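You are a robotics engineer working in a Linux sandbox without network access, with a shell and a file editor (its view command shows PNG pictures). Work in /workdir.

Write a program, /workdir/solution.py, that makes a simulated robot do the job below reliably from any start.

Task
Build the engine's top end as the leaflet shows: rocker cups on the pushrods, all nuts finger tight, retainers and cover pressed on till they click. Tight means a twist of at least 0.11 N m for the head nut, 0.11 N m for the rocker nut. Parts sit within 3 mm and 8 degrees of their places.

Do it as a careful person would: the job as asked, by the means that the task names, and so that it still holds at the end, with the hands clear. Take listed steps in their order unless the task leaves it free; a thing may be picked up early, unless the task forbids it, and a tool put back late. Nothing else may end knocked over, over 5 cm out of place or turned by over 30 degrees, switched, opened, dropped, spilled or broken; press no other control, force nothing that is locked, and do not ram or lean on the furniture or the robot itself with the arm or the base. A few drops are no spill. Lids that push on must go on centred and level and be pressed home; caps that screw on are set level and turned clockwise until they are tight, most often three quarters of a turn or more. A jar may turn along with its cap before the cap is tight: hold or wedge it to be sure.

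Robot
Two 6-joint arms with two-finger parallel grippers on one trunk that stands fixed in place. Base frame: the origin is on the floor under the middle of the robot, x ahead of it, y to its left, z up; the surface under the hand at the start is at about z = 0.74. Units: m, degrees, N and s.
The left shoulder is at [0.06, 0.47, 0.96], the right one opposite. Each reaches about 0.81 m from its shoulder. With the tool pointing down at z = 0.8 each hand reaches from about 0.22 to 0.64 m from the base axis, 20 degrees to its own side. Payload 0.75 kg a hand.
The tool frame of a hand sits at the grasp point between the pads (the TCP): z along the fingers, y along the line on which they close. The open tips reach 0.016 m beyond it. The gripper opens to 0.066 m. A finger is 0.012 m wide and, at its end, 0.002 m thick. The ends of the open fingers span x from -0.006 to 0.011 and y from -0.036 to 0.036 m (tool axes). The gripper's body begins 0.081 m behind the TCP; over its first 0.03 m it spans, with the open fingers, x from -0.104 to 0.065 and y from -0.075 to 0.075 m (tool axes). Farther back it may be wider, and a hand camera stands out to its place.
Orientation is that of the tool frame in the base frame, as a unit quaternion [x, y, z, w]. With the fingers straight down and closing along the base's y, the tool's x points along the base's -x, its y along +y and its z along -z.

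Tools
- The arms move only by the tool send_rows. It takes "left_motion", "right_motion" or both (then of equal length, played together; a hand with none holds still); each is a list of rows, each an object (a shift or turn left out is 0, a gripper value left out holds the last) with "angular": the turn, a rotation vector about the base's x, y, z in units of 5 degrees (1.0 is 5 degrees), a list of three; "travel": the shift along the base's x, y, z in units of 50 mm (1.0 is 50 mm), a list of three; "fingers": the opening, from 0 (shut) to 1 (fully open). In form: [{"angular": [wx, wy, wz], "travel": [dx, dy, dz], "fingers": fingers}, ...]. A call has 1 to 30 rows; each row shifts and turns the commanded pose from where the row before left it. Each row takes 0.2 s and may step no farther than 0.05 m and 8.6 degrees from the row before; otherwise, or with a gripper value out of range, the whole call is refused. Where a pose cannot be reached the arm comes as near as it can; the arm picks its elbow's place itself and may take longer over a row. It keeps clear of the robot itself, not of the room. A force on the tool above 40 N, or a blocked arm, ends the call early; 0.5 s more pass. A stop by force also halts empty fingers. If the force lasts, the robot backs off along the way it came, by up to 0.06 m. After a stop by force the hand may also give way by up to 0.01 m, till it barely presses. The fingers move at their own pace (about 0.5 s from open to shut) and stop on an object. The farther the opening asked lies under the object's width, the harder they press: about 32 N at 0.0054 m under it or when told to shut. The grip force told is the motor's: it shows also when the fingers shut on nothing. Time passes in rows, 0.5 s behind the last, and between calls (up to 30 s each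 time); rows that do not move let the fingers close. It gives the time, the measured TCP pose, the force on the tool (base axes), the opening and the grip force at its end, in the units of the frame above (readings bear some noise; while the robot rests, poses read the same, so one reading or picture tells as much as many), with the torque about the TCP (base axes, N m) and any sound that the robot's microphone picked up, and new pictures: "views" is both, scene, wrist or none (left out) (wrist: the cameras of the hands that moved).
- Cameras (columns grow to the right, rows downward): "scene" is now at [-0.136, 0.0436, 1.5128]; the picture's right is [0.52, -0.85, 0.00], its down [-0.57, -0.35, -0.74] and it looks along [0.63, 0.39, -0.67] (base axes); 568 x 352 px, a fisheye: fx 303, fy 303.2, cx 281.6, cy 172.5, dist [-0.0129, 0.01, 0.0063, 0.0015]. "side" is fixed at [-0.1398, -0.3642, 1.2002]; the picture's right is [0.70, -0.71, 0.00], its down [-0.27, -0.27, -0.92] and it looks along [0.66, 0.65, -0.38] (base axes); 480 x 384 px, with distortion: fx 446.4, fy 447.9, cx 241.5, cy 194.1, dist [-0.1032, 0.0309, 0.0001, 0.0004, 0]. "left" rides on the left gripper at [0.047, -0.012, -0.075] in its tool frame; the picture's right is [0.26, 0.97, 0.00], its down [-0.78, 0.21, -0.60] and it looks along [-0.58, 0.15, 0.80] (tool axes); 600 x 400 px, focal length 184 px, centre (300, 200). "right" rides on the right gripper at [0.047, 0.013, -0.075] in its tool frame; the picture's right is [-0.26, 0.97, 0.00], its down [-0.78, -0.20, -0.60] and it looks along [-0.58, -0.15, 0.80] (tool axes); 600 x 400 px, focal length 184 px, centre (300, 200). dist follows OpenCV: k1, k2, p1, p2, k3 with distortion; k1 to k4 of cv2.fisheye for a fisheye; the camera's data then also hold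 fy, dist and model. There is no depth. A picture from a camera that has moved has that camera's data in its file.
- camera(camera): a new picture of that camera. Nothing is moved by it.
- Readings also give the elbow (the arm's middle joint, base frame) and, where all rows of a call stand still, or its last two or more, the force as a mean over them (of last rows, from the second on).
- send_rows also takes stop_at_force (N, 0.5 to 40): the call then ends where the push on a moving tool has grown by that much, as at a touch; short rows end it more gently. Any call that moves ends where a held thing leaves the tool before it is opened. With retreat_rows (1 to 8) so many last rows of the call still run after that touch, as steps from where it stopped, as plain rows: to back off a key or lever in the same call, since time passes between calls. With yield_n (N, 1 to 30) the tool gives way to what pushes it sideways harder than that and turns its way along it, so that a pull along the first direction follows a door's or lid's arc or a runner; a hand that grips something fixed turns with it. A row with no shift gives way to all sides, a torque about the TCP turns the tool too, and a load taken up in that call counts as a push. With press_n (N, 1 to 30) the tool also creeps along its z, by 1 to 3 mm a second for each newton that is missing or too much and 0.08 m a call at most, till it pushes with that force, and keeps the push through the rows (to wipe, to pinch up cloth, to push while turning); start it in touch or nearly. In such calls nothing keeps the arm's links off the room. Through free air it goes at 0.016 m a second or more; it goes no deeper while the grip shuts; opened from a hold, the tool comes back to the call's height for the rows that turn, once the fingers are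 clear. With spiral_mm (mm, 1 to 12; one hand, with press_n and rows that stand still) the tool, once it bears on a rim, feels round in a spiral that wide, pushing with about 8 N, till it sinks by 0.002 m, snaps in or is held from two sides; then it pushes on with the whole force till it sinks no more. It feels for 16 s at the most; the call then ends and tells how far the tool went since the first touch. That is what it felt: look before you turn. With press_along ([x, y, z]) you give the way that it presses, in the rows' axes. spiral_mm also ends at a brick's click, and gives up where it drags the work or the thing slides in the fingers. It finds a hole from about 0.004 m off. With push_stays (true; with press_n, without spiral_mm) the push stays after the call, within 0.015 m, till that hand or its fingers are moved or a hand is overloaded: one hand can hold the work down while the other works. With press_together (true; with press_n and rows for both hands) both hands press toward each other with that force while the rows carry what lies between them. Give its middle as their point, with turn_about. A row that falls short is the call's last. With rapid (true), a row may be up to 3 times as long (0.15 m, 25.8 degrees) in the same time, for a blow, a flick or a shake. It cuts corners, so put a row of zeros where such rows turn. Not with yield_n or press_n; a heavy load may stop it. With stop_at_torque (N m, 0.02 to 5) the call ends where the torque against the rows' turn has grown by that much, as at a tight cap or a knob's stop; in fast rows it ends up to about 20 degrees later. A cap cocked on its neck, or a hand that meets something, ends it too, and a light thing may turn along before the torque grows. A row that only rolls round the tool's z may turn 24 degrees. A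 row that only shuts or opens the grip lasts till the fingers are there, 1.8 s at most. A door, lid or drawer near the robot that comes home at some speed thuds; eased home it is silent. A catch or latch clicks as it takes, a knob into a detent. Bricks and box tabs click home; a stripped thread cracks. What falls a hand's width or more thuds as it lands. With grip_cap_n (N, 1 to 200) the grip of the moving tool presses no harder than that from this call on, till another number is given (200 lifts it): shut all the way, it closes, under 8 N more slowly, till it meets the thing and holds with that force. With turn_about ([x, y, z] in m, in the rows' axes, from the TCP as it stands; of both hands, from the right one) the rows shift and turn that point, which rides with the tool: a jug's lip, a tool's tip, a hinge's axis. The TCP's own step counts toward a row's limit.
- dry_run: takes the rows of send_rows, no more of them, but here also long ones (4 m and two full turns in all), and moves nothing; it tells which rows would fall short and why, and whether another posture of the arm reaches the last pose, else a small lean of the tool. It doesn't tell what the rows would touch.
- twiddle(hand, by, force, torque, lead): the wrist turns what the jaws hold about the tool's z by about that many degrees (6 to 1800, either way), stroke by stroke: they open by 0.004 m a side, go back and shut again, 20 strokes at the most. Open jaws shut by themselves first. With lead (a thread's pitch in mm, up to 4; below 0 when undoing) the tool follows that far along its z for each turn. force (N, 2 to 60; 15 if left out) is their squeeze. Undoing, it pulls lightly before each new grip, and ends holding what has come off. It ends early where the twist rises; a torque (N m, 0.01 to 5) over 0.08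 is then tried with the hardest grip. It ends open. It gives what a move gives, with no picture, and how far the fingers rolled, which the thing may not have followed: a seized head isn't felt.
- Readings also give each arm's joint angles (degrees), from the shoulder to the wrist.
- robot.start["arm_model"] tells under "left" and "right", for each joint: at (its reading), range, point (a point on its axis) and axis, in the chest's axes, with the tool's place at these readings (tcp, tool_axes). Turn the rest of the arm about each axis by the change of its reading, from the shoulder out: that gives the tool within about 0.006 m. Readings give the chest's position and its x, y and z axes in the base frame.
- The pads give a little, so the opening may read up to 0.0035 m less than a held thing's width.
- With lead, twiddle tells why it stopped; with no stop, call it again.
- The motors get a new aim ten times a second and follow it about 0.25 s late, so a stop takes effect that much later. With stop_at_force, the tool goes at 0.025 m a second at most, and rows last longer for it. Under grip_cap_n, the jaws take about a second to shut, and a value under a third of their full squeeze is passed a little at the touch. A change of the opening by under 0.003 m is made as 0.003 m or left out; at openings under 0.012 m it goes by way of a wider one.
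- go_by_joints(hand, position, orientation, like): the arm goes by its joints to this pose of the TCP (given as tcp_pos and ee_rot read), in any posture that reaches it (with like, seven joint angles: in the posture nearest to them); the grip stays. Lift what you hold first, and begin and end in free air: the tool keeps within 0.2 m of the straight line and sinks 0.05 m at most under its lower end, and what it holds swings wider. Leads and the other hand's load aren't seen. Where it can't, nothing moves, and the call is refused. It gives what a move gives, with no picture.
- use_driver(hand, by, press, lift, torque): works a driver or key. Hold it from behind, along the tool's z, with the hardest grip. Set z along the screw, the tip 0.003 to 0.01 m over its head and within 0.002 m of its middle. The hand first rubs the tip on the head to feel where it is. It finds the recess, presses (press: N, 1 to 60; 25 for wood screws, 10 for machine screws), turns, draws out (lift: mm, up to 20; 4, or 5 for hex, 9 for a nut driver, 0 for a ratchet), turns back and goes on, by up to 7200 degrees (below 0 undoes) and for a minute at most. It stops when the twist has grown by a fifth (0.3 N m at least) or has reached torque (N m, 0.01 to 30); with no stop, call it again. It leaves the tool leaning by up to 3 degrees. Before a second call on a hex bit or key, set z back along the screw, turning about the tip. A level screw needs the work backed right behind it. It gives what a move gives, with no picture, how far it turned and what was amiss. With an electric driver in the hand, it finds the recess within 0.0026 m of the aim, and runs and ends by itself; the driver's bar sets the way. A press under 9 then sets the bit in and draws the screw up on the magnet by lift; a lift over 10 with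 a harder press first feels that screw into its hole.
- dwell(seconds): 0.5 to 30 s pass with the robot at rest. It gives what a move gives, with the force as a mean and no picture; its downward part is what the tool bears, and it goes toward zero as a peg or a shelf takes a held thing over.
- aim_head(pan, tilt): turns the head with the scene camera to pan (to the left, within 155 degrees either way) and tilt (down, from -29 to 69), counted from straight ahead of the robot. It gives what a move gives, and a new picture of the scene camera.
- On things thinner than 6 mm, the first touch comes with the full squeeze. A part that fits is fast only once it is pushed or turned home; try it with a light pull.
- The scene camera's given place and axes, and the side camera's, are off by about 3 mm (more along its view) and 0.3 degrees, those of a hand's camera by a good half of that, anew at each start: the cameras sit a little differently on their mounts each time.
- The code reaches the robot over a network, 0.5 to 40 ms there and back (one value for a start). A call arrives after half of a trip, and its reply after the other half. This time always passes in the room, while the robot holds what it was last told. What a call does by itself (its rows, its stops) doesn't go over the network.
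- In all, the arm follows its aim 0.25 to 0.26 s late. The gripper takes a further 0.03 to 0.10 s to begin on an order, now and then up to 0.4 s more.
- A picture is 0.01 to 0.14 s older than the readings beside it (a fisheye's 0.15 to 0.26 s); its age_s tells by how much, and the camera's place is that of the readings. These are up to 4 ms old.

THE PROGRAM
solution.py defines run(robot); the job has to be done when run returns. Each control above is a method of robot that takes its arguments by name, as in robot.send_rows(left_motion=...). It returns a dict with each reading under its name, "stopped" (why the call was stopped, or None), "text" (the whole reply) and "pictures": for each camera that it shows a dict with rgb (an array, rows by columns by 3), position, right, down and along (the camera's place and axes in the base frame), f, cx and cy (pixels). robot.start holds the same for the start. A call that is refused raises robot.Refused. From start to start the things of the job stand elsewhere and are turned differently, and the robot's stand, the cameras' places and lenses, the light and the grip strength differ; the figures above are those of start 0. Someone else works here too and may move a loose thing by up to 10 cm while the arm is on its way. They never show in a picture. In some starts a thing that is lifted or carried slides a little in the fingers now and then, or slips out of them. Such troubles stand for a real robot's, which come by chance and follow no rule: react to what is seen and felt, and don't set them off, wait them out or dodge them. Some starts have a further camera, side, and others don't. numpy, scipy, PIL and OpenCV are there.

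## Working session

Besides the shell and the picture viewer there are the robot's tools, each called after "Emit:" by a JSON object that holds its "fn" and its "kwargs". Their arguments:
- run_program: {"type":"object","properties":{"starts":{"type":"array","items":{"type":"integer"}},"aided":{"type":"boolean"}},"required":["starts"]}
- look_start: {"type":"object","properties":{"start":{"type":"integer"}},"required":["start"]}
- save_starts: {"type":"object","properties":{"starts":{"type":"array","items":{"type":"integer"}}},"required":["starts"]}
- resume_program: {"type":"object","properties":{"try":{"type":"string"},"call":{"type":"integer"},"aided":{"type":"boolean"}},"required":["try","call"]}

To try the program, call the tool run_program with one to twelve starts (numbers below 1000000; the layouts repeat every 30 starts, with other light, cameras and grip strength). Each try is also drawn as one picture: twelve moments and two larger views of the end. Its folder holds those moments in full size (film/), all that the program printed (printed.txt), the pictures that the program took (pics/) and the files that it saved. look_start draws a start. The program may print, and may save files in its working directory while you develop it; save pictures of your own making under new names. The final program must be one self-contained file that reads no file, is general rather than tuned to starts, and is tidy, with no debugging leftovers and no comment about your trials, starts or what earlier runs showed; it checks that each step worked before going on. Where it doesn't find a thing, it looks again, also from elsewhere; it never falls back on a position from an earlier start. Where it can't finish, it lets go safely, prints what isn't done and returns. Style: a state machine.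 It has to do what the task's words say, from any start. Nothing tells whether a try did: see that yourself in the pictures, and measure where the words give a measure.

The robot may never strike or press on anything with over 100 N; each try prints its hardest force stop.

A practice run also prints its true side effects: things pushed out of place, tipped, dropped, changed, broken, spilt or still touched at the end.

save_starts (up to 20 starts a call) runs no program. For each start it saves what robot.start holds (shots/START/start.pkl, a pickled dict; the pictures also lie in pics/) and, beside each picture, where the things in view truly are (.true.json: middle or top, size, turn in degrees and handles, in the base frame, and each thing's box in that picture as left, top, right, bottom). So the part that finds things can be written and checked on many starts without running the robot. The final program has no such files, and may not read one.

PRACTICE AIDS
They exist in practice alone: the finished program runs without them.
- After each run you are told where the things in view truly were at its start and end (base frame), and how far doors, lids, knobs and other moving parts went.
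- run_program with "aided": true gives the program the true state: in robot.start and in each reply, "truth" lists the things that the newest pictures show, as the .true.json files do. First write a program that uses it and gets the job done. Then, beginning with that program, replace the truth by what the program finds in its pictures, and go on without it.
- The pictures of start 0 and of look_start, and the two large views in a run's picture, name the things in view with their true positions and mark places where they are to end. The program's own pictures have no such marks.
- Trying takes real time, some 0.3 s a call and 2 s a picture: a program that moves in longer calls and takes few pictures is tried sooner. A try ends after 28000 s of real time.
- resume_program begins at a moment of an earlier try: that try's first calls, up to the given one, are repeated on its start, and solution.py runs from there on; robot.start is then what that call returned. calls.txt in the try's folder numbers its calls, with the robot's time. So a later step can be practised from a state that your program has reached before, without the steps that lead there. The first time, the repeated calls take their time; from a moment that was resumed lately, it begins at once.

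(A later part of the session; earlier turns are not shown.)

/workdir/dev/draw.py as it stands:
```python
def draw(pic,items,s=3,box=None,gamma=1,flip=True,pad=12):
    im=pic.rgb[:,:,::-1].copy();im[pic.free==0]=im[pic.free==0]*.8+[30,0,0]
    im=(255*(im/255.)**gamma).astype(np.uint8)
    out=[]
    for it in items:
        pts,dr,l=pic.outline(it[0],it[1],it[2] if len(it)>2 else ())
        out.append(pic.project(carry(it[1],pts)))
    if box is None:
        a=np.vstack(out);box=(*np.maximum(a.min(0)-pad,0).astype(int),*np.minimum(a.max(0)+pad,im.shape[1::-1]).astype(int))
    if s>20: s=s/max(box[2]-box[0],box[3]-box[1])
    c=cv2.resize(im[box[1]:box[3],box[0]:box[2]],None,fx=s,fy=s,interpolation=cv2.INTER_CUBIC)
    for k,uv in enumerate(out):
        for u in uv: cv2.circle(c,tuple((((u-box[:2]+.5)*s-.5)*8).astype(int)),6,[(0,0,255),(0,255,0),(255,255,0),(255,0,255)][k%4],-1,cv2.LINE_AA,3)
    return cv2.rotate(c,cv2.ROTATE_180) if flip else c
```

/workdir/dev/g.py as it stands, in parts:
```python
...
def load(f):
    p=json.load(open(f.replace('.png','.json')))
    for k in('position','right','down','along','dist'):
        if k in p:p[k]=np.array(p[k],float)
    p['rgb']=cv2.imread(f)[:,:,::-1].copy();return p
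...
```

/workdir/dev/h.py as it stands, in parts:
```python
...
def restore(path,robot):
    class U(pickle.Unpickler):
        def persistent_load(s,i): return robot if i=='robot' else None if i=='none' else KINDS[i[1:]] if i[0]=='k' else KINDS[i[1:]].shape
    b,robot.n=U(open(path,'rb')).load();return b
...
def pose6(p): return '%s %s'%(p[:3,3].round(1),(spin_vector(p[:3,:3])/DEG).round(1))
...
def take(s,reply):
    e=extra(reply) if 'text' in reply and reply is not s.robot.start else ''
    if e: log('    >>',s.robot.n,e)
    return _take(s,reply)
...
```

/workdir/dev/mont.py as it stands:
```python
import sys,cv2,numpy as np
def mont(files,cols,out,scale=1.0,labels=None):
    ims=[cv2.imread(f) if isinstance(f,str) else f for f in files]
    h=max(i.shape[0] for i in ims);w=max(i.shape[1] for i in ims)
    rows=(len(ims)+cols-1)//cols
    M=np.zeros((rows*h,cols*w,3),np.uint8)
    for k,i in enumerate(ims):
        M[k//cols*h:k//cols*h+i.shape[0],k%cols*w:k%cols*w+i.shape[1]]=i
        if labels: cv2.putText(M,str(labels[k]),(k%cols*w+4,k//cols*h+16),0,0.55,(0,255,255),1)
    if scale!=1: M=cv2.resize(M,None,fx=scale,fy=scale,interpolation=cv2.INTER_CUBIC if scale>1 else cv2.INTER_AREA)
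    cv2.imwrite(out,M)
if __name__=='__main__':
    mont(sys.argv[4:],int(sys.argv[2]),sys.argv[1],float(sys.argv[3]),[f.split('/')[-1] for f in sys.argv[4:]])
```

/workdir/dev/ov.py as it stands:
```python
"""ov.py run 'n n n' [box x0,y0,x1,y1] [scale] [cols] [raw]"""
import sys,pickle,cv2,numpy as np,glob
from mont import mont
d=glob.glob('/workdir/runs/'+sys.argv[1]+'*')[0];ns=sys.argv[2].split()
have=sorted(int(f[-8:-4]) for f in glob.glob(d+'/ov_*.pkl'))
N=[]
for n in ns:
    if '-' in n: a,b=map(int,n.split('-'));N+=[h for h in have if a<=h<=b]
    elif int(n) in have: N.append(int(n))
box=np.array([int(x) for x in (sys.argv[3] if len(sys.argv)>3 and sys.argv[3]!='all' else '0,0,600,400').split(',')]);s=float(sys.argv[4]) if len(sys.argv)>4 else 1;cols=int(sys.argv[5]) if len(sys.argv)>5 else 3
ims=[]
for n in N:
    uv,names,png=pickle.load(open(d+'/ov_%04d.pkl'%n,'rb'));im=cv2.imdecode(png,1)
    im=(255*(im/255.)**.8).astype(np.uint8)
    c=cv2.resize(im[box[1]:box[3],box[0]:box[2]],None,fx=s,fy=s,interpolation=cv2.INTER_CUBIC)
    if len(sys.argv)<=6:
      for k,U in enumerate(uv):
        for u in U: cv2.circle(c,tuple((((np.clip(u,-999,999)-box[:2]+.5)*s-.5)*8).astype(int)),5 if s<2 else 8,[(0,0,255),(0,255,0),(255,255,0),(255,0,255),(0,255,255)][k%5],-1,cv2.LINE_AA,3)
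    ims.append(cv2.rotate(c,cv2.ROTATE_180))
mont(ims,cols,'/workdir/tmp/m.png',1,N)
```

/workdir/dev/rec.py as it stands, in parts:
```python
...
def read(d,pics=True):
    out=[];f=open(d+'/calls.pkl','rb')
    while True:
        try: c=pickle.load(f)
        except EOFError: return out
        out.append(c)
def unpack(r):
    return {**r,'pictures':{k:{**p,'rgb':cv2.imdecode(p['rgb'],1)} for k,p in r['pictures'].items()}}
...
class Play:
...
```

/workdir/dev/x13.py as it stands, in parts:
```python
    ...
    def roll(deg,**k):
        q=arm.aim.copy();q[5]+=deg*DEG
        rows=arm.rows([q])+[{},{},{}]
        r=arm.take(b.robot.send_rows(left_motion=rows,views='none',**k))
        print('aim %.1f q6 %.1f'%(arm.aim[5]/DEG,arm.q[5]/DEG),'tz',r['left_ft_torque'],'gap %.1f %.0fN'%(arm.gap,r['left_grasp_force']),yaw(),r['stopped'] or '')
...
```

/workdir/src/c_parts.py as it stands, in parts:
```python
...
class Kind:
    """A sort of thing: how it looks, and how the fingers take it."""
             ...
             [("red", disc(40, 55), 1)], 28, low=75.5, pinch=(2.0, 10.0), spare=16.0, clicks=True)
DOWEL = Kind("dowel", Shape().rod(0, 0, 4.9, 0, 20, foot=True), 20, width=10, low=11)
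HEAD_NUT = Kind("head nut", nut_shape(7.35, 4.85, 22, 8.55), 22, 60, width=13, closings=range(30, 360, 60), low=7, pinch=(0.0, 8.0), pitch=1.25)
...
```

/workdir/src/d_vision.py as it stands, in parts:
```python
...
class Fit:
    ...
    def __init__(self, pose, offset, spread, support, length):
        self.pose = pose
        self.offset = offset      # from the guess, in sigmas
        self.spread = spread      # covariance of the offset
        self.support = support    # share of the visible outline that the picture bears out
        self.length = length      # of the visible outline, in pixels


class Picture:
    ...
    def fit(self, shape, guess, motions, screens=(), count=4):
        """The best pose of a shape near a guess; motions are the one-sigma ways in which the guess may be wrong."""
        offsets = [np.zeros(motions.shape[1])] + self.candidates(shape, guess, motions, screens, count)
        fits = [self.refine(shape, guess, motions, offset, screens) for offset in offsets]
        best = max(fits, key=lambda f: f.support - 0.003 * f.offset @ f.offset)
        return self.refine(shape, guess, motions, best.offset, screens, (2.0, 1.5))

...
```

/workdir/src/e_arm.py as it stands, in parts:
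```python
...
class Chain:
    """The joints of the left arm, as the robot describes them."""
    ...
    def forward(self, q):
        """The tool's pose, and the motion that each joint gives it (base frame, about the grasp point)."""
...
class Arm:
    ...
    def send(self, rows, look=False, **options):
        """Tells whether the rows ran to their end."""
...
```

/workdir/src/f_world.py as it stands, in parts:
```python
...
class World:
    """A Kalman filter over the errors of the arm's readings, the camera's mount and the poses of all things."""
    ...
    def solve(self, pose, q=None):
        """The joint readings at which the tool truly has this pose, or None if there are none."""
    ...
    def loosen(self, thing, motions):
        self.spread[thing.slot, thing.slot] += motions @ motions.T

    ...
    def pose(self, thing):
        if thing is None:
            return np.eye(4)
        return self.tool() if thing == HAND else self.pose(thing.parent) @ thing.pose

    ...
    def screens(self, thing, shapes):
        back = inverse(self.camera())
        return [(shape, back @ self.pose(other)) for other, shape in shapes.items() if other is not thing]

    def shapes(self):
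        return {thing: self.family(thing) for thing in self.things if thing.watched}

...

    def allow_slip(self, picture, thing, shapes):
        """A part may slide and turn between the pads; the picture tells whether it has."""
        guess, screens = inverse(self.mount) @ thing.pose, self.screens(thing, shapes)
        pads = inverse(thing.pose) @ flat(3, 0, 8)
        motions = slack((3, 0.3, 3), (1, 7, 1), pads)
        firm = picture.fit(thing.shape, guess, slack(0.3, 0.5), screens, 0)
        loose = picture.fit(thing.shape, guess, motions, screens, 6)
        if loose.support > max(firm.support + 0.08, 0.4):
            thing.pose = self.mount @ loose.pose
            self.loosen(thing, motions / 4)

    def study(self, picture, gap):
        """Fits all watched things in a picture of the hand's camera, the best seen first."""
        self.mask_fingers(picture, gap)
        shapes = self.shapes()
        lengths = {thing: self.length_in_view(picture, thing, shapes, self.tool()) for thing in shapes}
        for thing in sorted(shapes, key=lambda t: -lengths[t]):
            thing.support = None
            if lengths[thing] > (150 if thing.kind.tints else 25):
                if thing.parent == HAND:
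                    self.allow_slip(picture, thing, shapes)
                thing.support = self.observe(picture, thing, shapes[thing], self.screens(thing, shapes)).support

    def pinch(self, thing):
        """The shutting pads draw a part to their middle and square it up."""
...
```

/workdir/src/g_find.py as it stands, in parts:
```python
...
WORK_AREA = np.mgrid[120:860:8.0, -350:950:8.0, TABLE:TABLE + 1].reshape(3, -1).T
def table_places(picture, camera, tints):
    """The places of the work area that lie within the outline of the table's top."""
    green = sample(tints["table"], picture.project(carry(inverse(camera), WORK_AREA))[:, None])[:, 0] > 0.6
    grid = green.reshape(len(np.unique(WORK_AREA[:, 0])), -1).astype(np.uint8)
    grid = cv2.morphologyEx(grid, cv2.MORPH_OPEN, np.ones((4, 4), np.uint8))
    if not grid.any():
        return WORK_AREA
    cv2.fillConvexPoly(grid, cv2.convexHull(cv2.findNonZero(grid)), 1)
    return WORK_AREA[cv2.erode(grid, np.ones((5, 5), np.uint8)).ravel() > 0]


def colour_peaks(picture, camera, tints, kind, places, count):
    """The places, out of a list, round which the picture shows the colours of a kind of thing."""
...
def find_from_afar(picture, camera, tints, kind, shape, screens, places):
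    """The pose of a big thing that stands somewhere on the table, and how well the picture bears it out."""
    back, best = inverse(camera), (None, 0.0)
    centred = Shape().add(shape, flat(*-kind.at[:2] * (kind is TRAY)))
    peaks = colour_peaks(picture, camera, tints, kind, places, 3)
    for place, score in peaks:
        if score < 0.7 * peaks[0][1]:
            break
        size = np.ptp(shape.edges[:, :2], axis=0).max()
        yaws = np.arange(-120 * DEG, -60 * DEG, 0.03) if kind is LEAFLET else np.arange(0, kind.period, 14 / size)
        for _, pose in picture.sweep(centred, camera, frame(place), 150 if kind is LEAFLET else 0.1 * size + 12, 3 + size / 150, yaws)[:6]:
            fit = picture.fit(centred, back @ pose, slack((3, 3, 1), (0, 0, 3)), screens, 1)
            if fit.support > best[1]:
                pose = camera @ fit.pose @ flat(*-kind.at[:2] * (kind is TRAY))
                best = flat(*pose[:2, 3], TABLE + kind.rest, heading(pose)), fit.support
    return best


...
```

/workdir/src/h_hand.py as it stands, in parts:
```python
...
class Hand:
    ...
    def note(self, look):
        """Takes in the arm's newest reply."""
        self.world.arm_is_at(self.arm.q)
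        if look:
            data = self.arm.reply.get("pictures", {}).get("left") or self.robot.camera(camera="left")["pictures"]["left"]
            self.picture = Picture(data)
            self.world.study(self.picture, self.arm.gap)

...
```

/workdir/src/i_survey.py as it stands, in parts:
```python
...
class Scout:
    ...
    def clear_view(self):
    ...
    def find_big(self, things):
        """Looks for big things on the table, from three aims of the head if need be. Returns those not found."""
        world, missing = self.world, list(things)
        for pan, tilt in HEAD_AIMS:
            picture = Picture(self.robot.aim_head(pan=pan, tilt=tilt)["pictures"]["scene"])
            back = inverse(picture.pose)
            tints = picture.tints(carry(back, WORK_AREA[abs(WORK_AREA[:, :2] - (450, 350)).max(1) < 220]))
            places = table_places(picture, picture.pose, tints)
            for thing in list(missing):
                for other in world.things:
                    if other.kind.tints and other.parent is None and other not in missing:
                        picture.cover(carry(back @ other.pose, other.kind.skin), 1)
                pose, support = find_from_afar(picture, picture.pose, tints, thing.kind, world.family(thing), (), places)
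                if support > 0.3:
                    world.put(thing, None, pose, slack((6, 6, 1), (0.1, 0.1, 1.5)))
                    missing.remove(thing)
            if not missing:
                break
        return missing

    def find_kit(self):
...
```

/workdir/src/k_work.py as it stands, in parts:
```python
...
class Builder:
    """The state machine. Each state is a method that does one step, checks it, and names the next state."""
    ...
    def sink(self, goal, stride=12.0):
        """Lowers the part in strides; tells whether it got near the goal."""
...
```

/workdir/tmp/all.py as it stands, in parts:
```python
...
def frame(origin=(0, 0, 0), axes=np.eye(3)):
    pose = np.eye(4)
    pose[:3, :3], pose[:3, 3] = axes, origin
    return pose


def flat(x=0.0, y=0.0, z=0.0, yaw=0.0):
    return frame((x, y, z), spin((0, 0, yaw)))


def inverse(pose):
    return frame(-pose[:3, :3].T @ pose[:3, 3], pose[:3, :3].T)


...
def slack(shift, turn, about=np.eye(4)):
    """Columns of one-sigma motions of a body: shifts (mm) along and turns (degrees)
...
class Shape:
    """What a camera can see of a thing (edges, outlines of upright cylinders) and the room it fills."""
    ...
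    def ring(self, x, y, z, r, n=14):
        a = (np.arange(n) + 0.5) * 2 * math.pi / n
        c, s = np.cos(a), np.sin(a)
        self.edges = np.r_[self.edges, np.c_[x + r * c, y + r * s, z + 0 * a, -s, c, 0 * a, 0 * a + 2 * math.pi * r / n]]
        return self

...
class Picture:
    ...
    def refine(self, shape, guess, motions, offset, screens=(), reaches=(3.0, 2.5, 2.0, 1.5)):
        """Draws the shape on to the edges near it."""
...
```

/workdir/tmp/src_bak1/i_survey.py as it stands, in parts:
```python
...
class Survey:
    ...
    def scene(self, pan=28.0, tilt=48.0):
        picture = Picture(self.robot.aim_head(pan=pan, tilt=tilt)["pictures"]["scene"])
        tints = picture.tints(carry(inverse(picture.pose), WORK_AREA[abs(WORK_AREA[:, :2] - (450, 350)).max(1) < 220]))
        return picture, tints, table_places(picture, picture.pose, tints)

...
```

View /workdir/tmp/m.png

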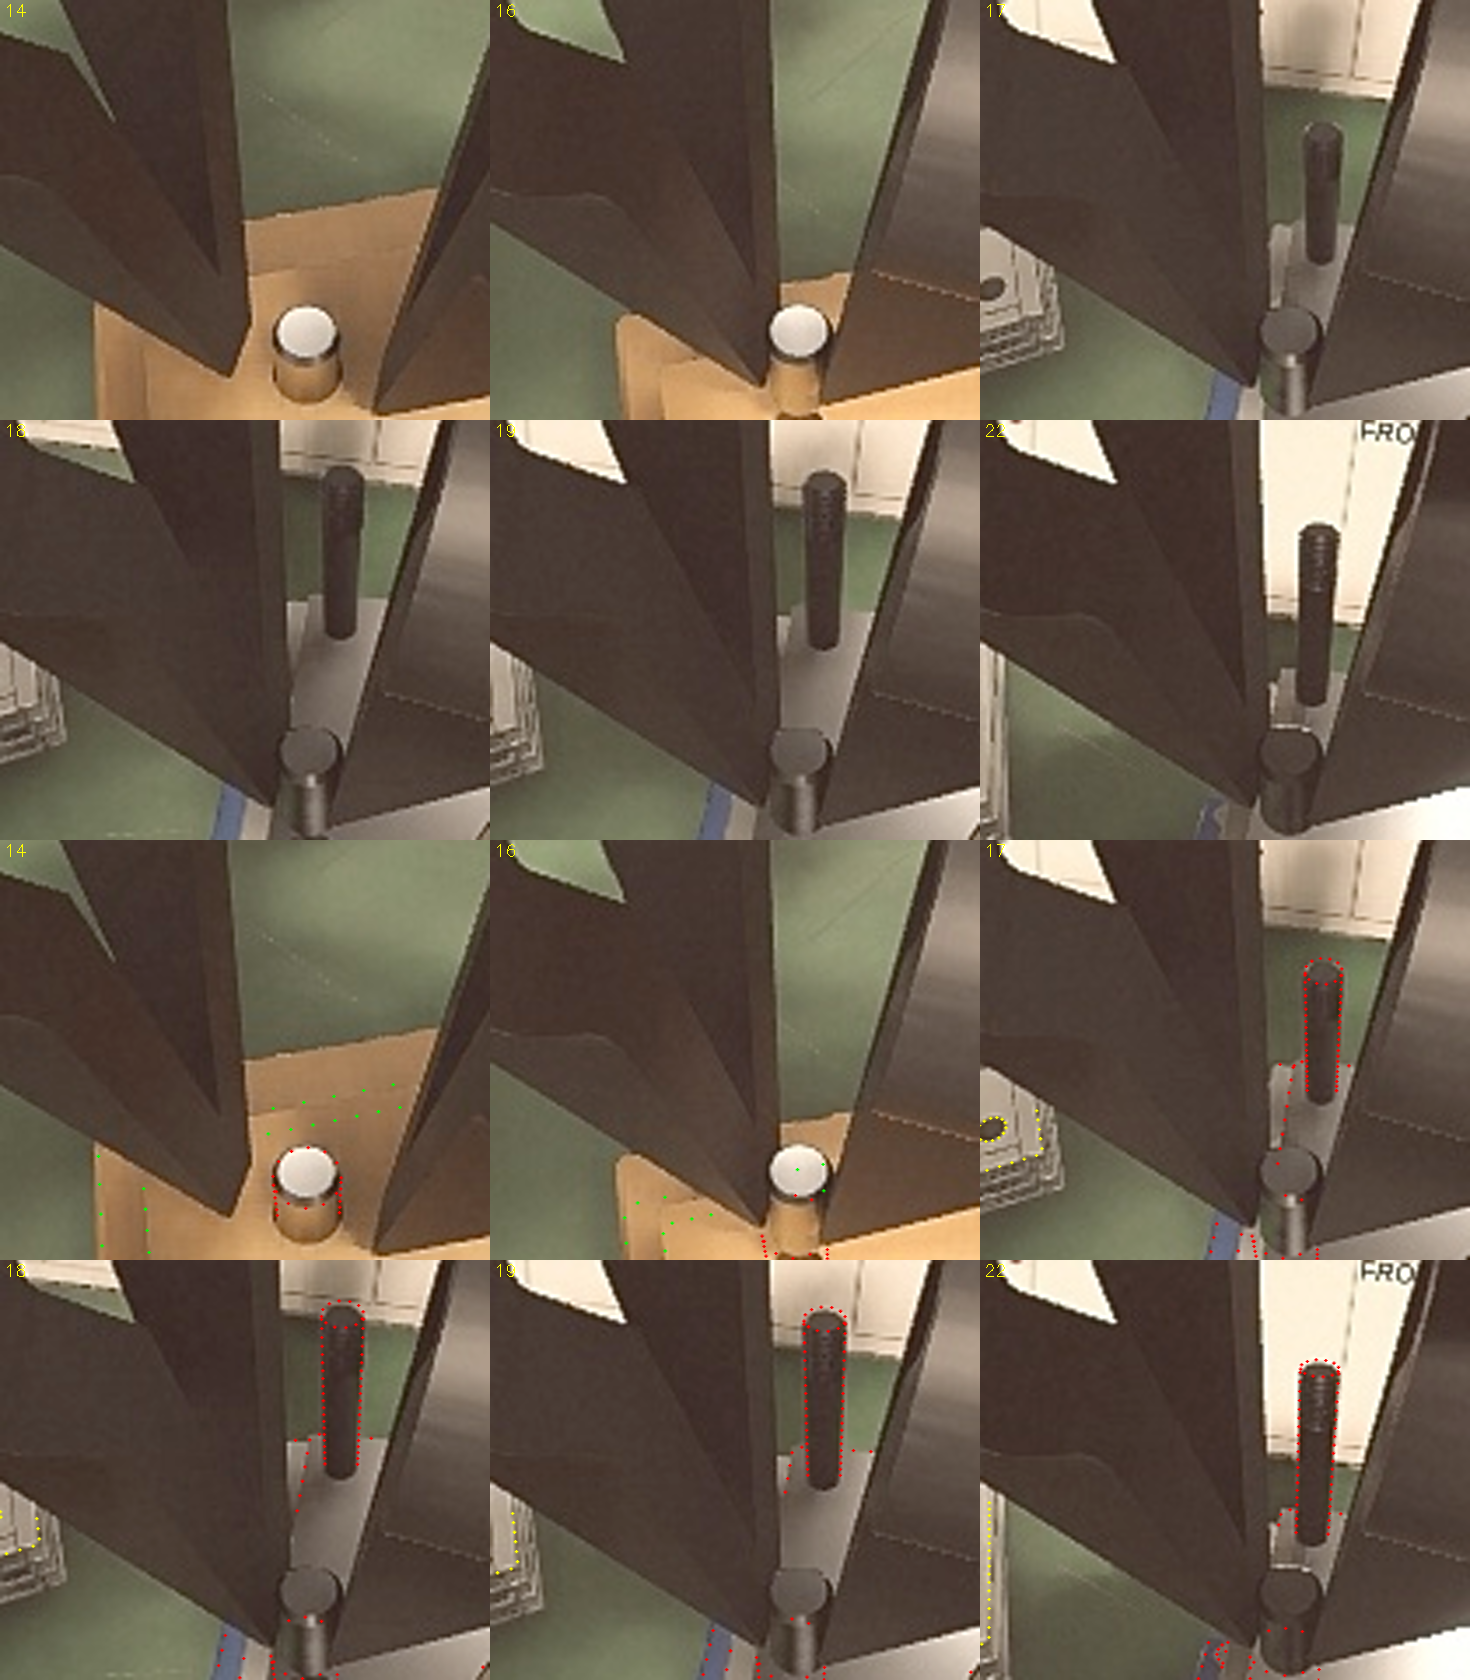

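```bash
cd /workdir/dev; sed -i "s/+sys.argv\[1\]+'\*')/+sys.argv[1])/" ov.py; python3 ov.py 025_start1 "88 89 121 122 148 149 17 18 19 38 39 40" 275,145,355,235 3.2 6 raw && echo ok
```

```text
ok
```

View /workdir/tmp/m.png

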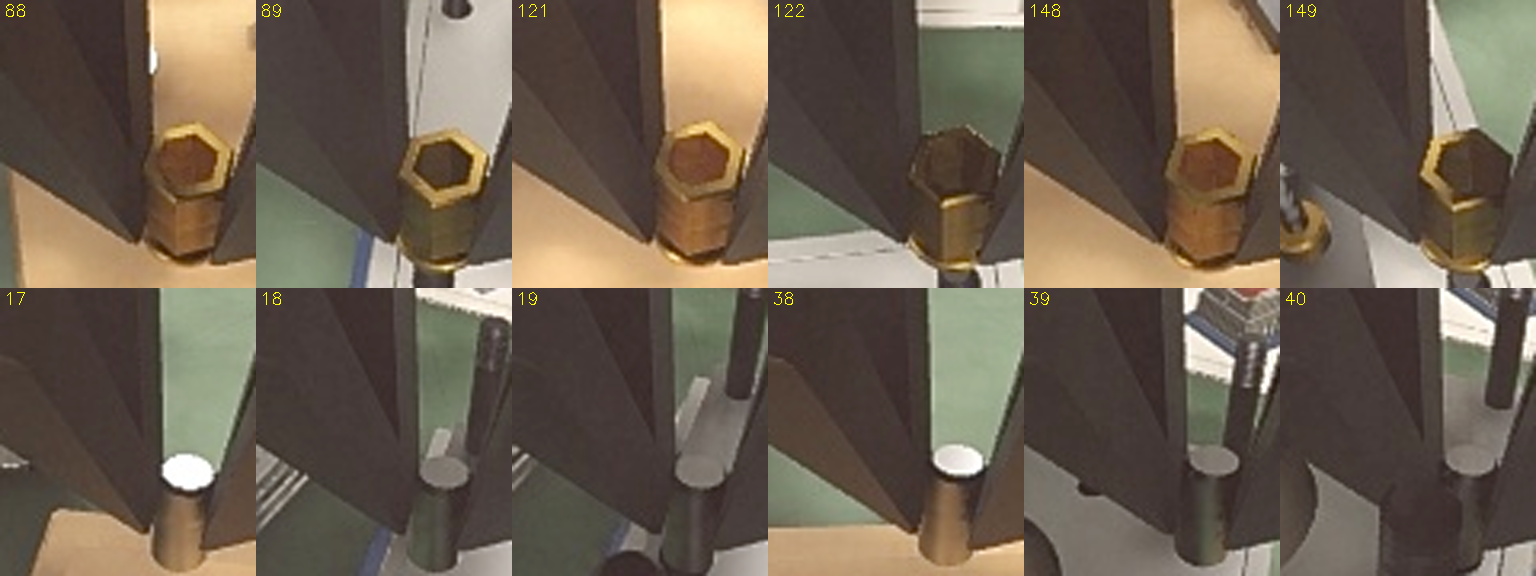

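```bash
cd /workdir/dev; cat v.py; cat > t11.py <<'E'
"""support of a held part over slides"""
from h import *
import sys
def models():
    a=DOWEL.shape
    b=Shape().rod(0,0,4.9,0.6,19.2,top=False).ring(0,0,20,4.25,16).ring(0,0,0.6,4.8,16);b.cylinders.append((0,0,4.25,19,20))
    c=Shape().rod(0,0,4.9,0.6,19.2,top=True).ring(0,0,20,4.25,16).ring(0,0,0.6,4.8,16);c.cylinders.append((0,0,4.25,19,20))
    return a,b,c
for run,ck,ns in(('025_start7',12,range(13,23)),('025_start1',12,range(13,24)),('025_start1',32,range(33,41)),('025_start3',12,range(13,22))):
    d='/workdir/runs/'+run;c=read(d);f=sorted(glob.glob(d+'/ck_%04d*'%(ck-1)))[0]
    class R: Refused=Exception
    b=restore(f,R());w=b.world;th=b.job.thing
    World.allow_slip=lambda *a:None
    M=models();th.shape=M[1]
    for n in range(ck,ns[-1]+1):
        nm,k,r=c[n];r=unpack(r)
        if 'left_tcp_pos' not in r: continue
        b.arm.reply=None;_take=type(b.arm).take;b.robot.start=r;b.arm.take(r)
        look='left' in r['pictures']
        if th.parent==HAND: th.watched=False
        b.hand.note(look)
        if k.get('left_motion',[{}])[0].get('fingers')==0: w.pinch(th);print(run,'pinch',th.pose[:3,3].round(1))
        if th.parent==HAND and look:
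            pic=b.hand.picture;th.watched=True;sc=w.screens(th,w.shapes())
            for m in M:
                fs=[pic.refine(m,inverse(w.mount)@th.pose@flat(z=-dz),slack(.15,.2),np.zeros(6),sc,(2.,1.5)) for dz in range(-4,7)]
                print(n if m is M[0] else '  ',' '.join('%2d'%(100*f.support) for f in fs),'len %.0f'%fs[4].length,end=' | ')
            print()
E
python3 t11.py; rm -f log.txt
```

```text
from g import *
import time
for _f in sorted(glob.glob('/workdir/src/*.py')): exec(compile(open(_f).read(),_f,'exec'))
exec(open('/workdir/dev/draw.py').read())
HAND_CAM=frame((47.2,-12.4,-75.6),Rotation.from_matrix([[0.2563,-0.7756,-0.5768],[0.9666,0.2055,0.1531],[-0.0002,-0.5968,0.8024]]).as_matrix())
def maskf(pic,gap,cam=HAND_CAM,grow=4):
    for points in both_sides(FINGER, gap) + both_sides(KNUCKLE, gap): pic.cover(carry(inverse(cam), points),grow)
025_start7 pinch [ 2.7 -0.  26.2]
16 22 31 37 32 41 47 33 12 11  7 10 len 47 |    16 15 47 65 60 36 26 19 15  8  5 len 57 |    22 22 36 64 64 51 22 17 15 10  7 len 81 | 
17 17 31 35 42 44 37 24 17 14 21 23 len 47 |    12 17 41 51 47 36 27 16 14 17 17 len 57 |    14 23 36 45 44 31 28 11 13 15 15 len 81 | 
18  9 15 19 24 25 16 10 17 14 11  7 len 47 |    12 15 32 38 26 18 15  6  8  7  5 len 57 |    14 18 29 33 29 16 18  6  9  8  6 len 81 | 
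19 15 33 33 35 45 49 35 14  9 12 12 len 47 |     4 21 44 52 51 36 32 18 13  9  7 len 57 |     8 18 35 43 47 36 26 15 12  9  7 len 81 | 
20 16 36 46 50 48 44 35 18 15 18 16 len 47 |     5 28 55 60 55 46 33 26 13 14 18 len 57 |     9 23 44 47 52 44 29 22 11 11 13 len 81 | 
21 16 38 53 52 46 43 25 13 11 11 10 len 47 |     4 28 60 69 59 44 27 13 14 12 12 len 57 |     9 24 46 55 51 41 25 12 11 11 10 len 81 | 
22 19 41 53 61 59 35 32 20 12 13 10 len 47 |    12 37 69 65 56 42 29 17 11  9 10 len 57 |    16 30 60 60 47 38 26 15  9  7  7 len 81 | 
025_start1 pinch [ 5.8 -0.  27.3]
17  8 10 46 62 40 39 21  7 10  7  9 len 57 |     7  8 19 60 79 37 20 12  8  9 10 len 63 |     4  6 28 58 80 52 15  9  6  7  8 len 83 | 
18  1  8 42 63 25 31 14  9 12 17 12 len 57 |     4  0 11 62 75 33 12  8  9 19 11 len 63 |     3  0 21 52 69 39 10  6  7 16 10 len 83 | 
19  2 10 36 48 27 42 24 11 12 18 17 len 50 |     8  3 13 44 59 27 35 16  7 16 13 len 58 |     7  2 23 36 51 22 27 12  7 11  9 len 78 | 
20  4  2 20 47 21 28  9  3  3  2  4 len 41 |    15  4  2 43 58 16  6  4  2  4  2 len 47 |    11  5 17 40 54 20  5  3  2  2  1 len 67 | 
21  3  2 32 48 18  0  0  0  0  0  0 len 30 |     4  6  3 47 40 17  5 10  6  0  0 len 32 |     3  4 15 34 26 10  2  5  5  5  6 len 48 | 
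22  1  0 28 53 35  0  0  0  0  0  0 len 30 |     7  4  1 49 68 21 14  9 10 10  9 len 38 |     4  3 17 41 63 16 11  5  6  6  6 len 54 | 
23  1 11 23 38 23 37 10  8  7  4  6 len 38 |     7  5  1 41 67 22  8  4  5  7  4 len 48 |     9  5 16 38 65 27  6  3  3  4  2 len 68 | 
025_start1 pinch [ 5.8 -0.  25.4]
38  1  7 34 66 36 36  8 11 11 10  7 len 56 |     1  2  4 57 85 22 24  4 12  4 17 len 62 |     2  2 20 53 75 32 17  7  9  3 17 len 90 | 
39  2 11 22 59 33 23  9  8 10  9  9 len 56 |     4  4  5 57 82 29  6  4  7  7 11 len 62 |     4  3 17 51 70 30  4  3  5  6 12 len 90 | 
40  2  5  7 40 25 38  0  0  0  0  0 len 24 |    10  3  2 27 65 20  0  1  4  0 14 len 45 |     6  2 13 25 60 16  0  1  2  1 22 len 68 | 
025_start3 pinch [ 1.5  0.  25.3]
19  7 13 27 44 39 45 56 25  9  7  7 len 41 |     4 10 23 36 53 63 31 18 10  5  4 len 53 |     4  7 18 30 53 61 45 15  8  3  2 len 77 | 
20 13 11 19 20 34 37 38 33 10  8  7 len 41 |    10  7 11 18 44 64 53 21  7  6  5 len 53 |     7  6 10 20 36 55 52 24  8  5  3 len 77 | 
21  2  7  7 26 33 32 36 29 11 13  4 len 41 |     8  2  3 14 50 69 56 26 23  7  1 len 53 |     8  3  5 17 46 61 56 28 20  6  1 len 77 | 
```

```bash
cd /workdir; ls runs/025_start12/pics | head; python3 -c "
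import cv2,glob,numpy as np
f=sorted(glob.glob('runs/025_start12/pics/*scene.png'));print(f)
im=[cv2.resize(cv2.imread(x),None,fx=1.3,fy=1.3) for x in f[:4]]
cv2.imwrite('tmp/m.png',np.vstack([np.hstack(im[:2]),np.hstack(im[2:4])]))"; cat dev/t9.py
```

```text
000_left.json
000_left.png
000_right.json
000_right.png
000_scene.json
000_scene.png
000_side.json
000_side.png
005_scene.json
005_scene.png
['runs/025_start12/pics/000_scene.png', 'runs/025_start12/pics/005_scene.png', 'runs/025_start12/pics/006_scene.png', 'runs/025_start12/pics/007_scene.png']
from v import *
from t2 import truth
R=pickle.load(open('../tmp/lay.pkl','rb'))
for s in range(30):
    st=pickle.load(open(f'../shots/{s}/start.pkl','rb'));c=Chain(st);w=World(c,st);o=truth(s)
    B=R[s]['block'] if R[s]['block'][0,3]<600 else flat(455,340,822,-90*DEG)
    blk=w.add(BLOCK,B);tr=w.add(TRAY,o['tray']);kit={}
    kit[GASKET]=[w.add(GASKET,raised(o['gasket'],-2))];kit[CYLINDER_HEAD]=[w.add(CYLINDER_HEAD,raised(o['head'],-31.5))];kit[COVER]=[w.add(COVER,R[s]['cover'])]
    for k,ps in TRAY_PLACES.items(): kit[k]=[w.add(k,flat(x,y),tr) for x,y in ps]
    line='%2d '%s;t0=time.time()
    for k in(DOWEL,GASKET,CYLINDER_HEAD,HEAD_NUT,SPRING,RETAINER,PUSHROD,ROCKER,ROCKER_NUT,COVER):
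        line+=' '+k.name.replace(' ','')[:5]+':'
        for t in kit[k]:
            tg={GASKET:B,CYLINDER_HEAD:raised(B,2),ROCKER:B@flat(21,0,75)}.get(k)
            g=choose_grip(w,t,range(0,52,4),tg,45 if k is PUSHROD else 30)
            line+=' --' if g is None else ' %d'%round(g.tilt/DEG)+('k%d'%g.rake if g.rake else '')+('r%d'%round(g.roll/DEG) if g.roll else '')
            w.things.remove(t)
    print(line,'%.0fs'%(time.time()-t0))
```

View /workdir/tmp/m.png

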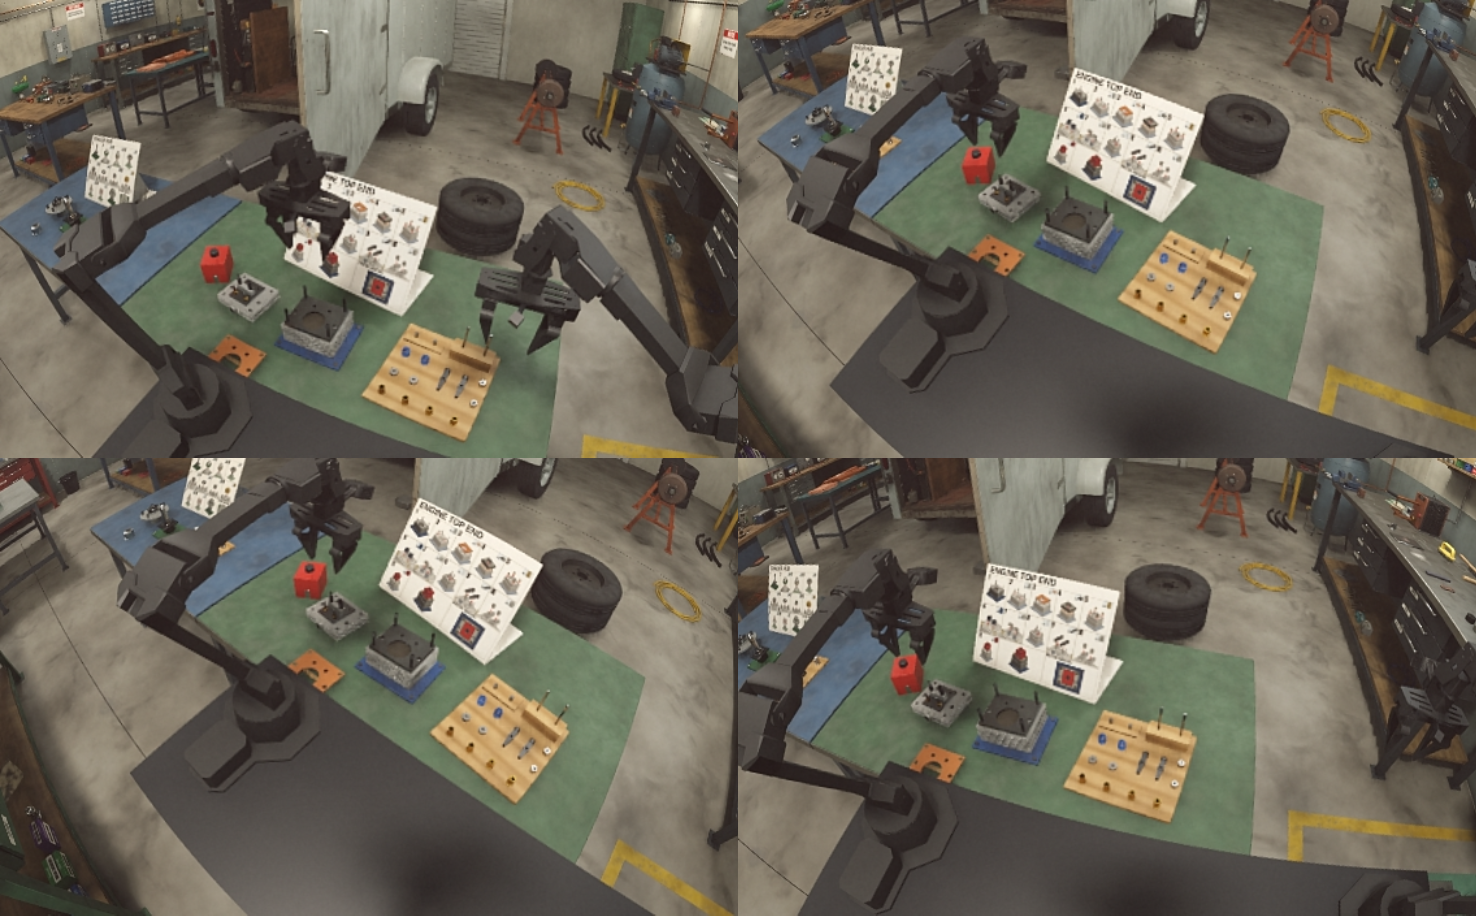

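```bash
cd /workdir/dev; cat > t12.py <<'E'
from h import *
import v as _v
f0=_v.find_from_afar;c0=_v.colour_peaks
def ffa(*a):
    r=f0(*a);print('  ',a[3].name,'%.2f'%r[1],pose6(r[0]) if r[0] is not None else '');return r
def cp(*a):
    r=c0(*a);print([(p[:2],round(float(s),2)) for p,s in r],end='');return r
_v.find_from_afar=ffa;_v.colour_peaks=cp
for d in sys.argv[1:]:
    b=Builder(Play('/workdir/runs/'+d))
    try: b.scout.clear_view();b.scout.find_kit()
    except (End,Trouble) as e: print(e)
E
python3 t12.py 025_start12 025_start7 | cut -c1-200; rm -f log.txt
```

```text
[(array([400., 394.]), 2.32), (array([400., 346.]), 1.55), (array([344., 394.]), 1.41)]   block 0.59 [391.7 389.2 822. ] [ -0.   -0.  -90.2]
[(array([384.,  98.]), 0.74), (array([336., 106.]), 0.71), (array([448.,  90.]), 0.68)]   tray 0.60 [296.7 101.2 750. ] [ -0.   -0.  -96.5]
[(array([240., 546.]), 0.69), (array([272., 514.]), 0.53), (array([264., 586.]), 0.5)]   gasket 0.54 [234.4 541.7 754. ] [ -0.   -0.  -91.7]
[(array([472., 778.]), 0.98), (array([440., 746.]), 0.95), (array([504., 810.]), 0.89)]   cover 0.71 [477.2 790.5 740. ] [  0.    0.  119.9]
[(array([688., 426.]), 0.7), (array([840., 362.]), 0.68), (array([744., 426.]), 0.67)]   leaflet 0.75 [585.3 433.7 740. ] [  -0.   -0. -100.]
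[(array([856., -78.]), 1.09), (array([ 856., -150.]), 1.04), (array([856., -30.]), 1.0)]   head 0.13 [876.4 -95.9 740. ] [ 0.   0.  91.7]
[(array([856., -62.]), 1.09), (array([ 856., -110.]), 1.07), (array([ 856., -174.]), 1.03)]   head 0.16 [877.1 -37.1 740. ] [ 0.   0.  88.7]
[(array([856., -62.]), 1.06), (array([ 856., -110.]), 1.02), (array([ 856., -174.]), 1.01)]   head 0.13 [ 881.1 -111.9  740. ] [ 0.   0.  88.9]
the head is nowhere to be seen
[(array([456., 346.]), 2.51), (array([328., 946.]), 2.1), (array([384., 946.]), 2.09)]   block 0.56 [444.7 341.8 822. ] [  0.    0.  -89.8]
[(array([384.,  82.]), 0.72), (array([408., 130.]), 0.71), (array([432.,  90.]), 0.66)]   tray 0.58 [337.6 103.8 750. ] [ -0.   -0.  -98.4]
[(array([304., 482.]), 0.78), (array([336., 514.]), 0.55), (array([296., 434.]), 0.52)]   gasket 0.79 [306.5 480.2 754. ] [  -0.    -0.  -106.8]
[(array([424., 730.]), 0.97), (array([384., 706.]), 0.96), (array([448., 770.]), 0.86)]   cover 0.71 [421.8 748.4 740. ] [ 0.   0.  90.5]
[(array([752., 434.]), 0.59), (array([816., 434.]), 0.59), (array([720., 258.]), 0.56)]   leaflet 0.72 [648.6 439.  740. ] [ -0.   -0.  -95.1]
[(array([528., 594.]), 0.98), (array([528., 546.]), 0.8), (array([488., 570.]), 0.75)]   head 0.50 [512.2 575.5 740. ] [  0.    0.  118.9]
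```

```bash
cd /workdir; python3 - <<'E'
import re
def sub(f,a,b,n=1):
    s=open(f).read();assert s.count(a)>=1,(f,a);open(f,'w').write(s.replace(a,b) if n==0 else s.replace(a,b,n))
sub('src/g_find.py','''    if not grid.any():
        return WORK_AREA
    cv2.fillConvexPoly(grid, cv2.convexHull(cv2.findNonZero(grid)), 1)
''','''    if not grid.any():
        return WORK_AREA
    patches = cv2.connectedComponents(grid)[1]
    sizes = np.bincount(patches[patches > 0])
    grid = (sizes[patches] > sizes.max() / 12).astype(np.uint8)
    cv2.fillConvexPoly(grid, cv2.convexHull(cv2.findNonZero(grid)), 1)
''')
sub('src/g_find.py','''    peaks = colour_peaks(picture, camera, tints, kind, places, 3)
    for place, score in peaks:
        if score < 0.7 * peaks[0][1]:
            break
''','''    peaks = colour_peaks(picture, camera, tints, kind, places, 14)
    for rank, (place, score) in enumerate(peaks):
        if best[1] > 0.4 and (rank > 2 or score < 0.7 * peaks[0][1]):
            break
''')
sub('src/i_survey.py','''            places = table_places(picture, picture.pose, tints)
''','''            places = table_places(picture, picture.pose, tints)
            places = places[norm((places - world.chain.shoulder)[:, :2], axis=1) < REACH + WRIST]
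''')
sub('src/c_parts.py','''DOWEL = Kind("dowel", Shape().rod(0, 0, 4.9, 0, 20, foot=True), 20, width=10, low=11)''',
'''DOWEL = Kind("dowel", Shape().rod(0, 0, 4.9, 0.6, 19.2, top=False, foot=True).ring(0, 0, 20, 4.25, 16), 20, width=10, low=11)''')
sub('src/d_vision.py','''        self.length = length      # of the visible outline, in pixels
''','''        self.length = length      # of the visible outline, in pixels
        self.evidence = (support - 0.25) * length
''')
sub('src/d_vision.py','''        best = max(fits, key=lambda f: f.support - 0.003 * f.offset @ f.offset)
''','''        length = max(f.length for f in fits)
        best = max(fits, key=lambda f: f.evidence - 0.004 * length * f.offset @ f.offset)
''')
s=open('src/f_world.py').read()
a=s.index('    def allow_slip');b=s.index('    def study')
s=s[:a]+'''    def allow_slip(self, picture, thing, shapes):
        """A part may slide down between the pads or, more rarely, swing round in them; the picture tells whether it has."""
        guess, screens = inverse(self.mount) @ thing.pose, self.screens(thing, shapes)
        slide = slack((0.2, 0.2, 2.5), 0.3, frame(axes=self.pose(thing)[:3, :3].T))
        swing = slack((3, 0.3, 3), (1, 7, 1), inverse(thing.pose) @ flat(3, 0, 8))
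        best, ways = picture.fit(thing.shape, guess, slack(0.3, 0.5), screens, 0), None
        for motions, margin in ((slide, 0.13), (swing, 0.22)):
            fit = picture.fit(thing.shape, guess, motions, screens, 6)
            if fit.support > 0.42 + margin and fit.evidence > best.evidence + margin * max(best.length, 60):
                best, ways = fit, motions
        if ways is not None:
            thing.pose = self.mount @ best.pose
            self.loosen(thing, ways / 4)
        self.loosen(thing, slide / 10)

'''+s[b:]
open('src/f_world.py','w').write(s)
E
cd dev; python3 t12.py 025_start12 025_start7 025_start3| sed 's/\[(array.*)\]//' | cut -c1-200; python3 - <<'E'
from v import *
st=pickle.load(open('../shots/0/start.pkl','rb'));print(st['arm_model']['left']['range'])
E
cat t3.py; rm -f log.txt
```

```text
   block 0.59 [391.7 389.2 822. ] [ -0.   -0.  -90.2]
   tray 0.61 [296.7 101.2 750. ] [ -0.   -0.  -96.5]
   gasket 0.54 [234.4 541.7 754. ] [ -0.   -0.  -91.7]
   cover 0.71 [477.2 790.5 740. ] [  0.    0.  119.9]
   leaflet 0.75 [585.3 433.7 740. ] [  -0.   -0. -100.]
   head 0.52 [424.9 635.3 740. ] [ -0.   -0.  -98.4]
   block 0.56 [444.7 341.8 822. ] [  0.    0.  -89.8]
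   tray 0.58 [337.6 103.8 750. ] [ -0.   -0.  -98.4]
   gasket 0.79 [306.5 480.2 754. ] [  -0.    -0.  -106.8]
   cover 0.71 [421.8 748.4 740. ] [ 0.   0.  90.5]
   leaflet 0.72 [648.6 439.  740. ] [ -0.   -0.  -95.1]
   head 0.50 [512.2 575.5 740. ] [  0.    0.  118.9]
   block 0.51 [505.1 338.2 822. ] [ -0.   -0.  -90.3]
   tray 0.56 [377.5  43.2 750. ] [  0.   0. -83.]
   gasket 0.75 [431.1 561.3 754. ] [  -0.    -0.  -104.7]
   cover 0.58 [533.3 717.7 740. ] [ 0.   0.  60.8]
   leaflet 0.79 [700.7 281.7 740. ] [  0.    0.  -89.8]
   head 0.45 [591.2 561.2 740. ] [  0.    0.  -86.9]
[[-175.0, 175.0], [-104.0, 70.0], [0.0, 0.0], [2.0, 178.0], [-175.0, 175.0], [-105.0, 126.0], [-175.0, 175.0]]
from t2 import *
def lc(rgb):
    l=np.log(rgb.astype(np.float32)+12);return np.dstack([l[...,0]-l[...,1],l[...,2]-l[...,1],l[...,1]])
out={}
ims=[]
for s in range(30):
    o=truth(s);pic=Picture(load(f'../shots/{s}/pics/000_scene.png'));c=lc(pic.colour);iv=inverse(pic.pose)
    gx,gy=np.meshgrid(np.arange(100,900,3.),np.arange(-300,1000,3.),indexing='ij')
    P=np.dstack([gx,gy,0*gx+745]);uv=pic.project(carry(iv,P));top=sample(c,uv)
    t=np.median(top[50:150,130:350].reshape(-1,3),0)
    at=lambda T,p:np.median(sample(c,pic.project(carry(iv@T,np.array(p,float)))[None])[0],0)-t
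    r=dict(table=t,gasket=at(o['gasket'],[(40,20,0),(-40,20,0),(0,40,0),(40,-30,0),(-40,-30,0)]),
      head=at(o['head'],[(45,20,0),(-45,20,0),(0,-48,0),(45,-28,0),(-45,-28,0)]),tray=at(o['tray'],[(0,20,0),(-60,20,0),(60,20,0),(-60,90,0),(-10,90,0)]))
    for k,v in r.items(): out.setdefault(k,[]).append(v)
    if s%5==0:
        ims.append(sample(pic.rgb,uv)[::-1,::-1,::-1].copy())
        ims.append(np.clip((top-t)[::-1,::-1]*[100,200,80]+[70,128,100],0,255).astype(np.uint8)[...,[1,2,0]])
    if s==0:
        for nm,(u,v) in dict(cover=(205,172),coverside=(203,182),blue=(318,228),leaf=(300,150),dark=(200,110),deck=(290,200)).items(): print(nm,c[v,u]-t)
for k,v in out.items(): v=np.array(v);print(k,v.mean(0),v.std(0),v.min(0),v.max(0))
mont(ims,4,'../tmp/m.png')
```

```bash
cd /workdir; cat > dev/ed.py <<'E'
def sub(f,a,b):
    f='/workdir/src/'+f;s=open(f).read();assert s.count(a)==1,(f,s.count(a),a);open(f,'w').write(s.replace(a,b))
def between(f,a,b,new):
    f='/workdir/src/'+f;s=open(f).read();i=s.index(a);j=s.index(b,i+1) if b else len(s);open(f,'w').write(s[:i]+new+s[j:])
E
cd dev; python3 - <<'E'
from ed import *
between('e_arm.py','    def twiddle',None,'''    def roll(self, angle, sink=0.0, opening=None, look=False, **options):
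        """Turns the last joint alone to an angle, after opening the fingers or letting the aim sink."""
        motions = self.chain.forward(self.aim)[1]
        rows = [] if opening is None else [{"fingers": opening / OPEN}]
        rows += self.rows([self.aim - sink * np.linalg.solve(motions, np.eye(6)[2])] if sink else [])
        turn = angle - self.aim[5]
        count = int(abs(turn) / (23 * DEG)) + 1
        rows += [{"angular": (self.chain.forward(self.aim)[1][3:, 5] * turn / count / (5 * DEG)).tolist()}] * count
        self.aim = np.r_[self.aim[:5], angle]
        return self.send(rows + [{}] * 2, look, **options)

    def twist(self):
        """The clockwise torque of the last joint."""
        return -np.array(self.reply["left_ft_torque"]) @ self.chain.forward(self.q)[1][3:, 5] * self.chain.clockwise
''')
E
python3 - <<'E'
from v import *
st=pickle.load(open('../shots/0/start.pkl','rb'));c=Chain(st);print(c.forward(c.rest)[1][3:,5],c.pose(c.rest)[:3,2])
E
```

```text
[ 0.0071 -0.0061  1.    ] [-0.0063  0.0061 -1.    ]
```

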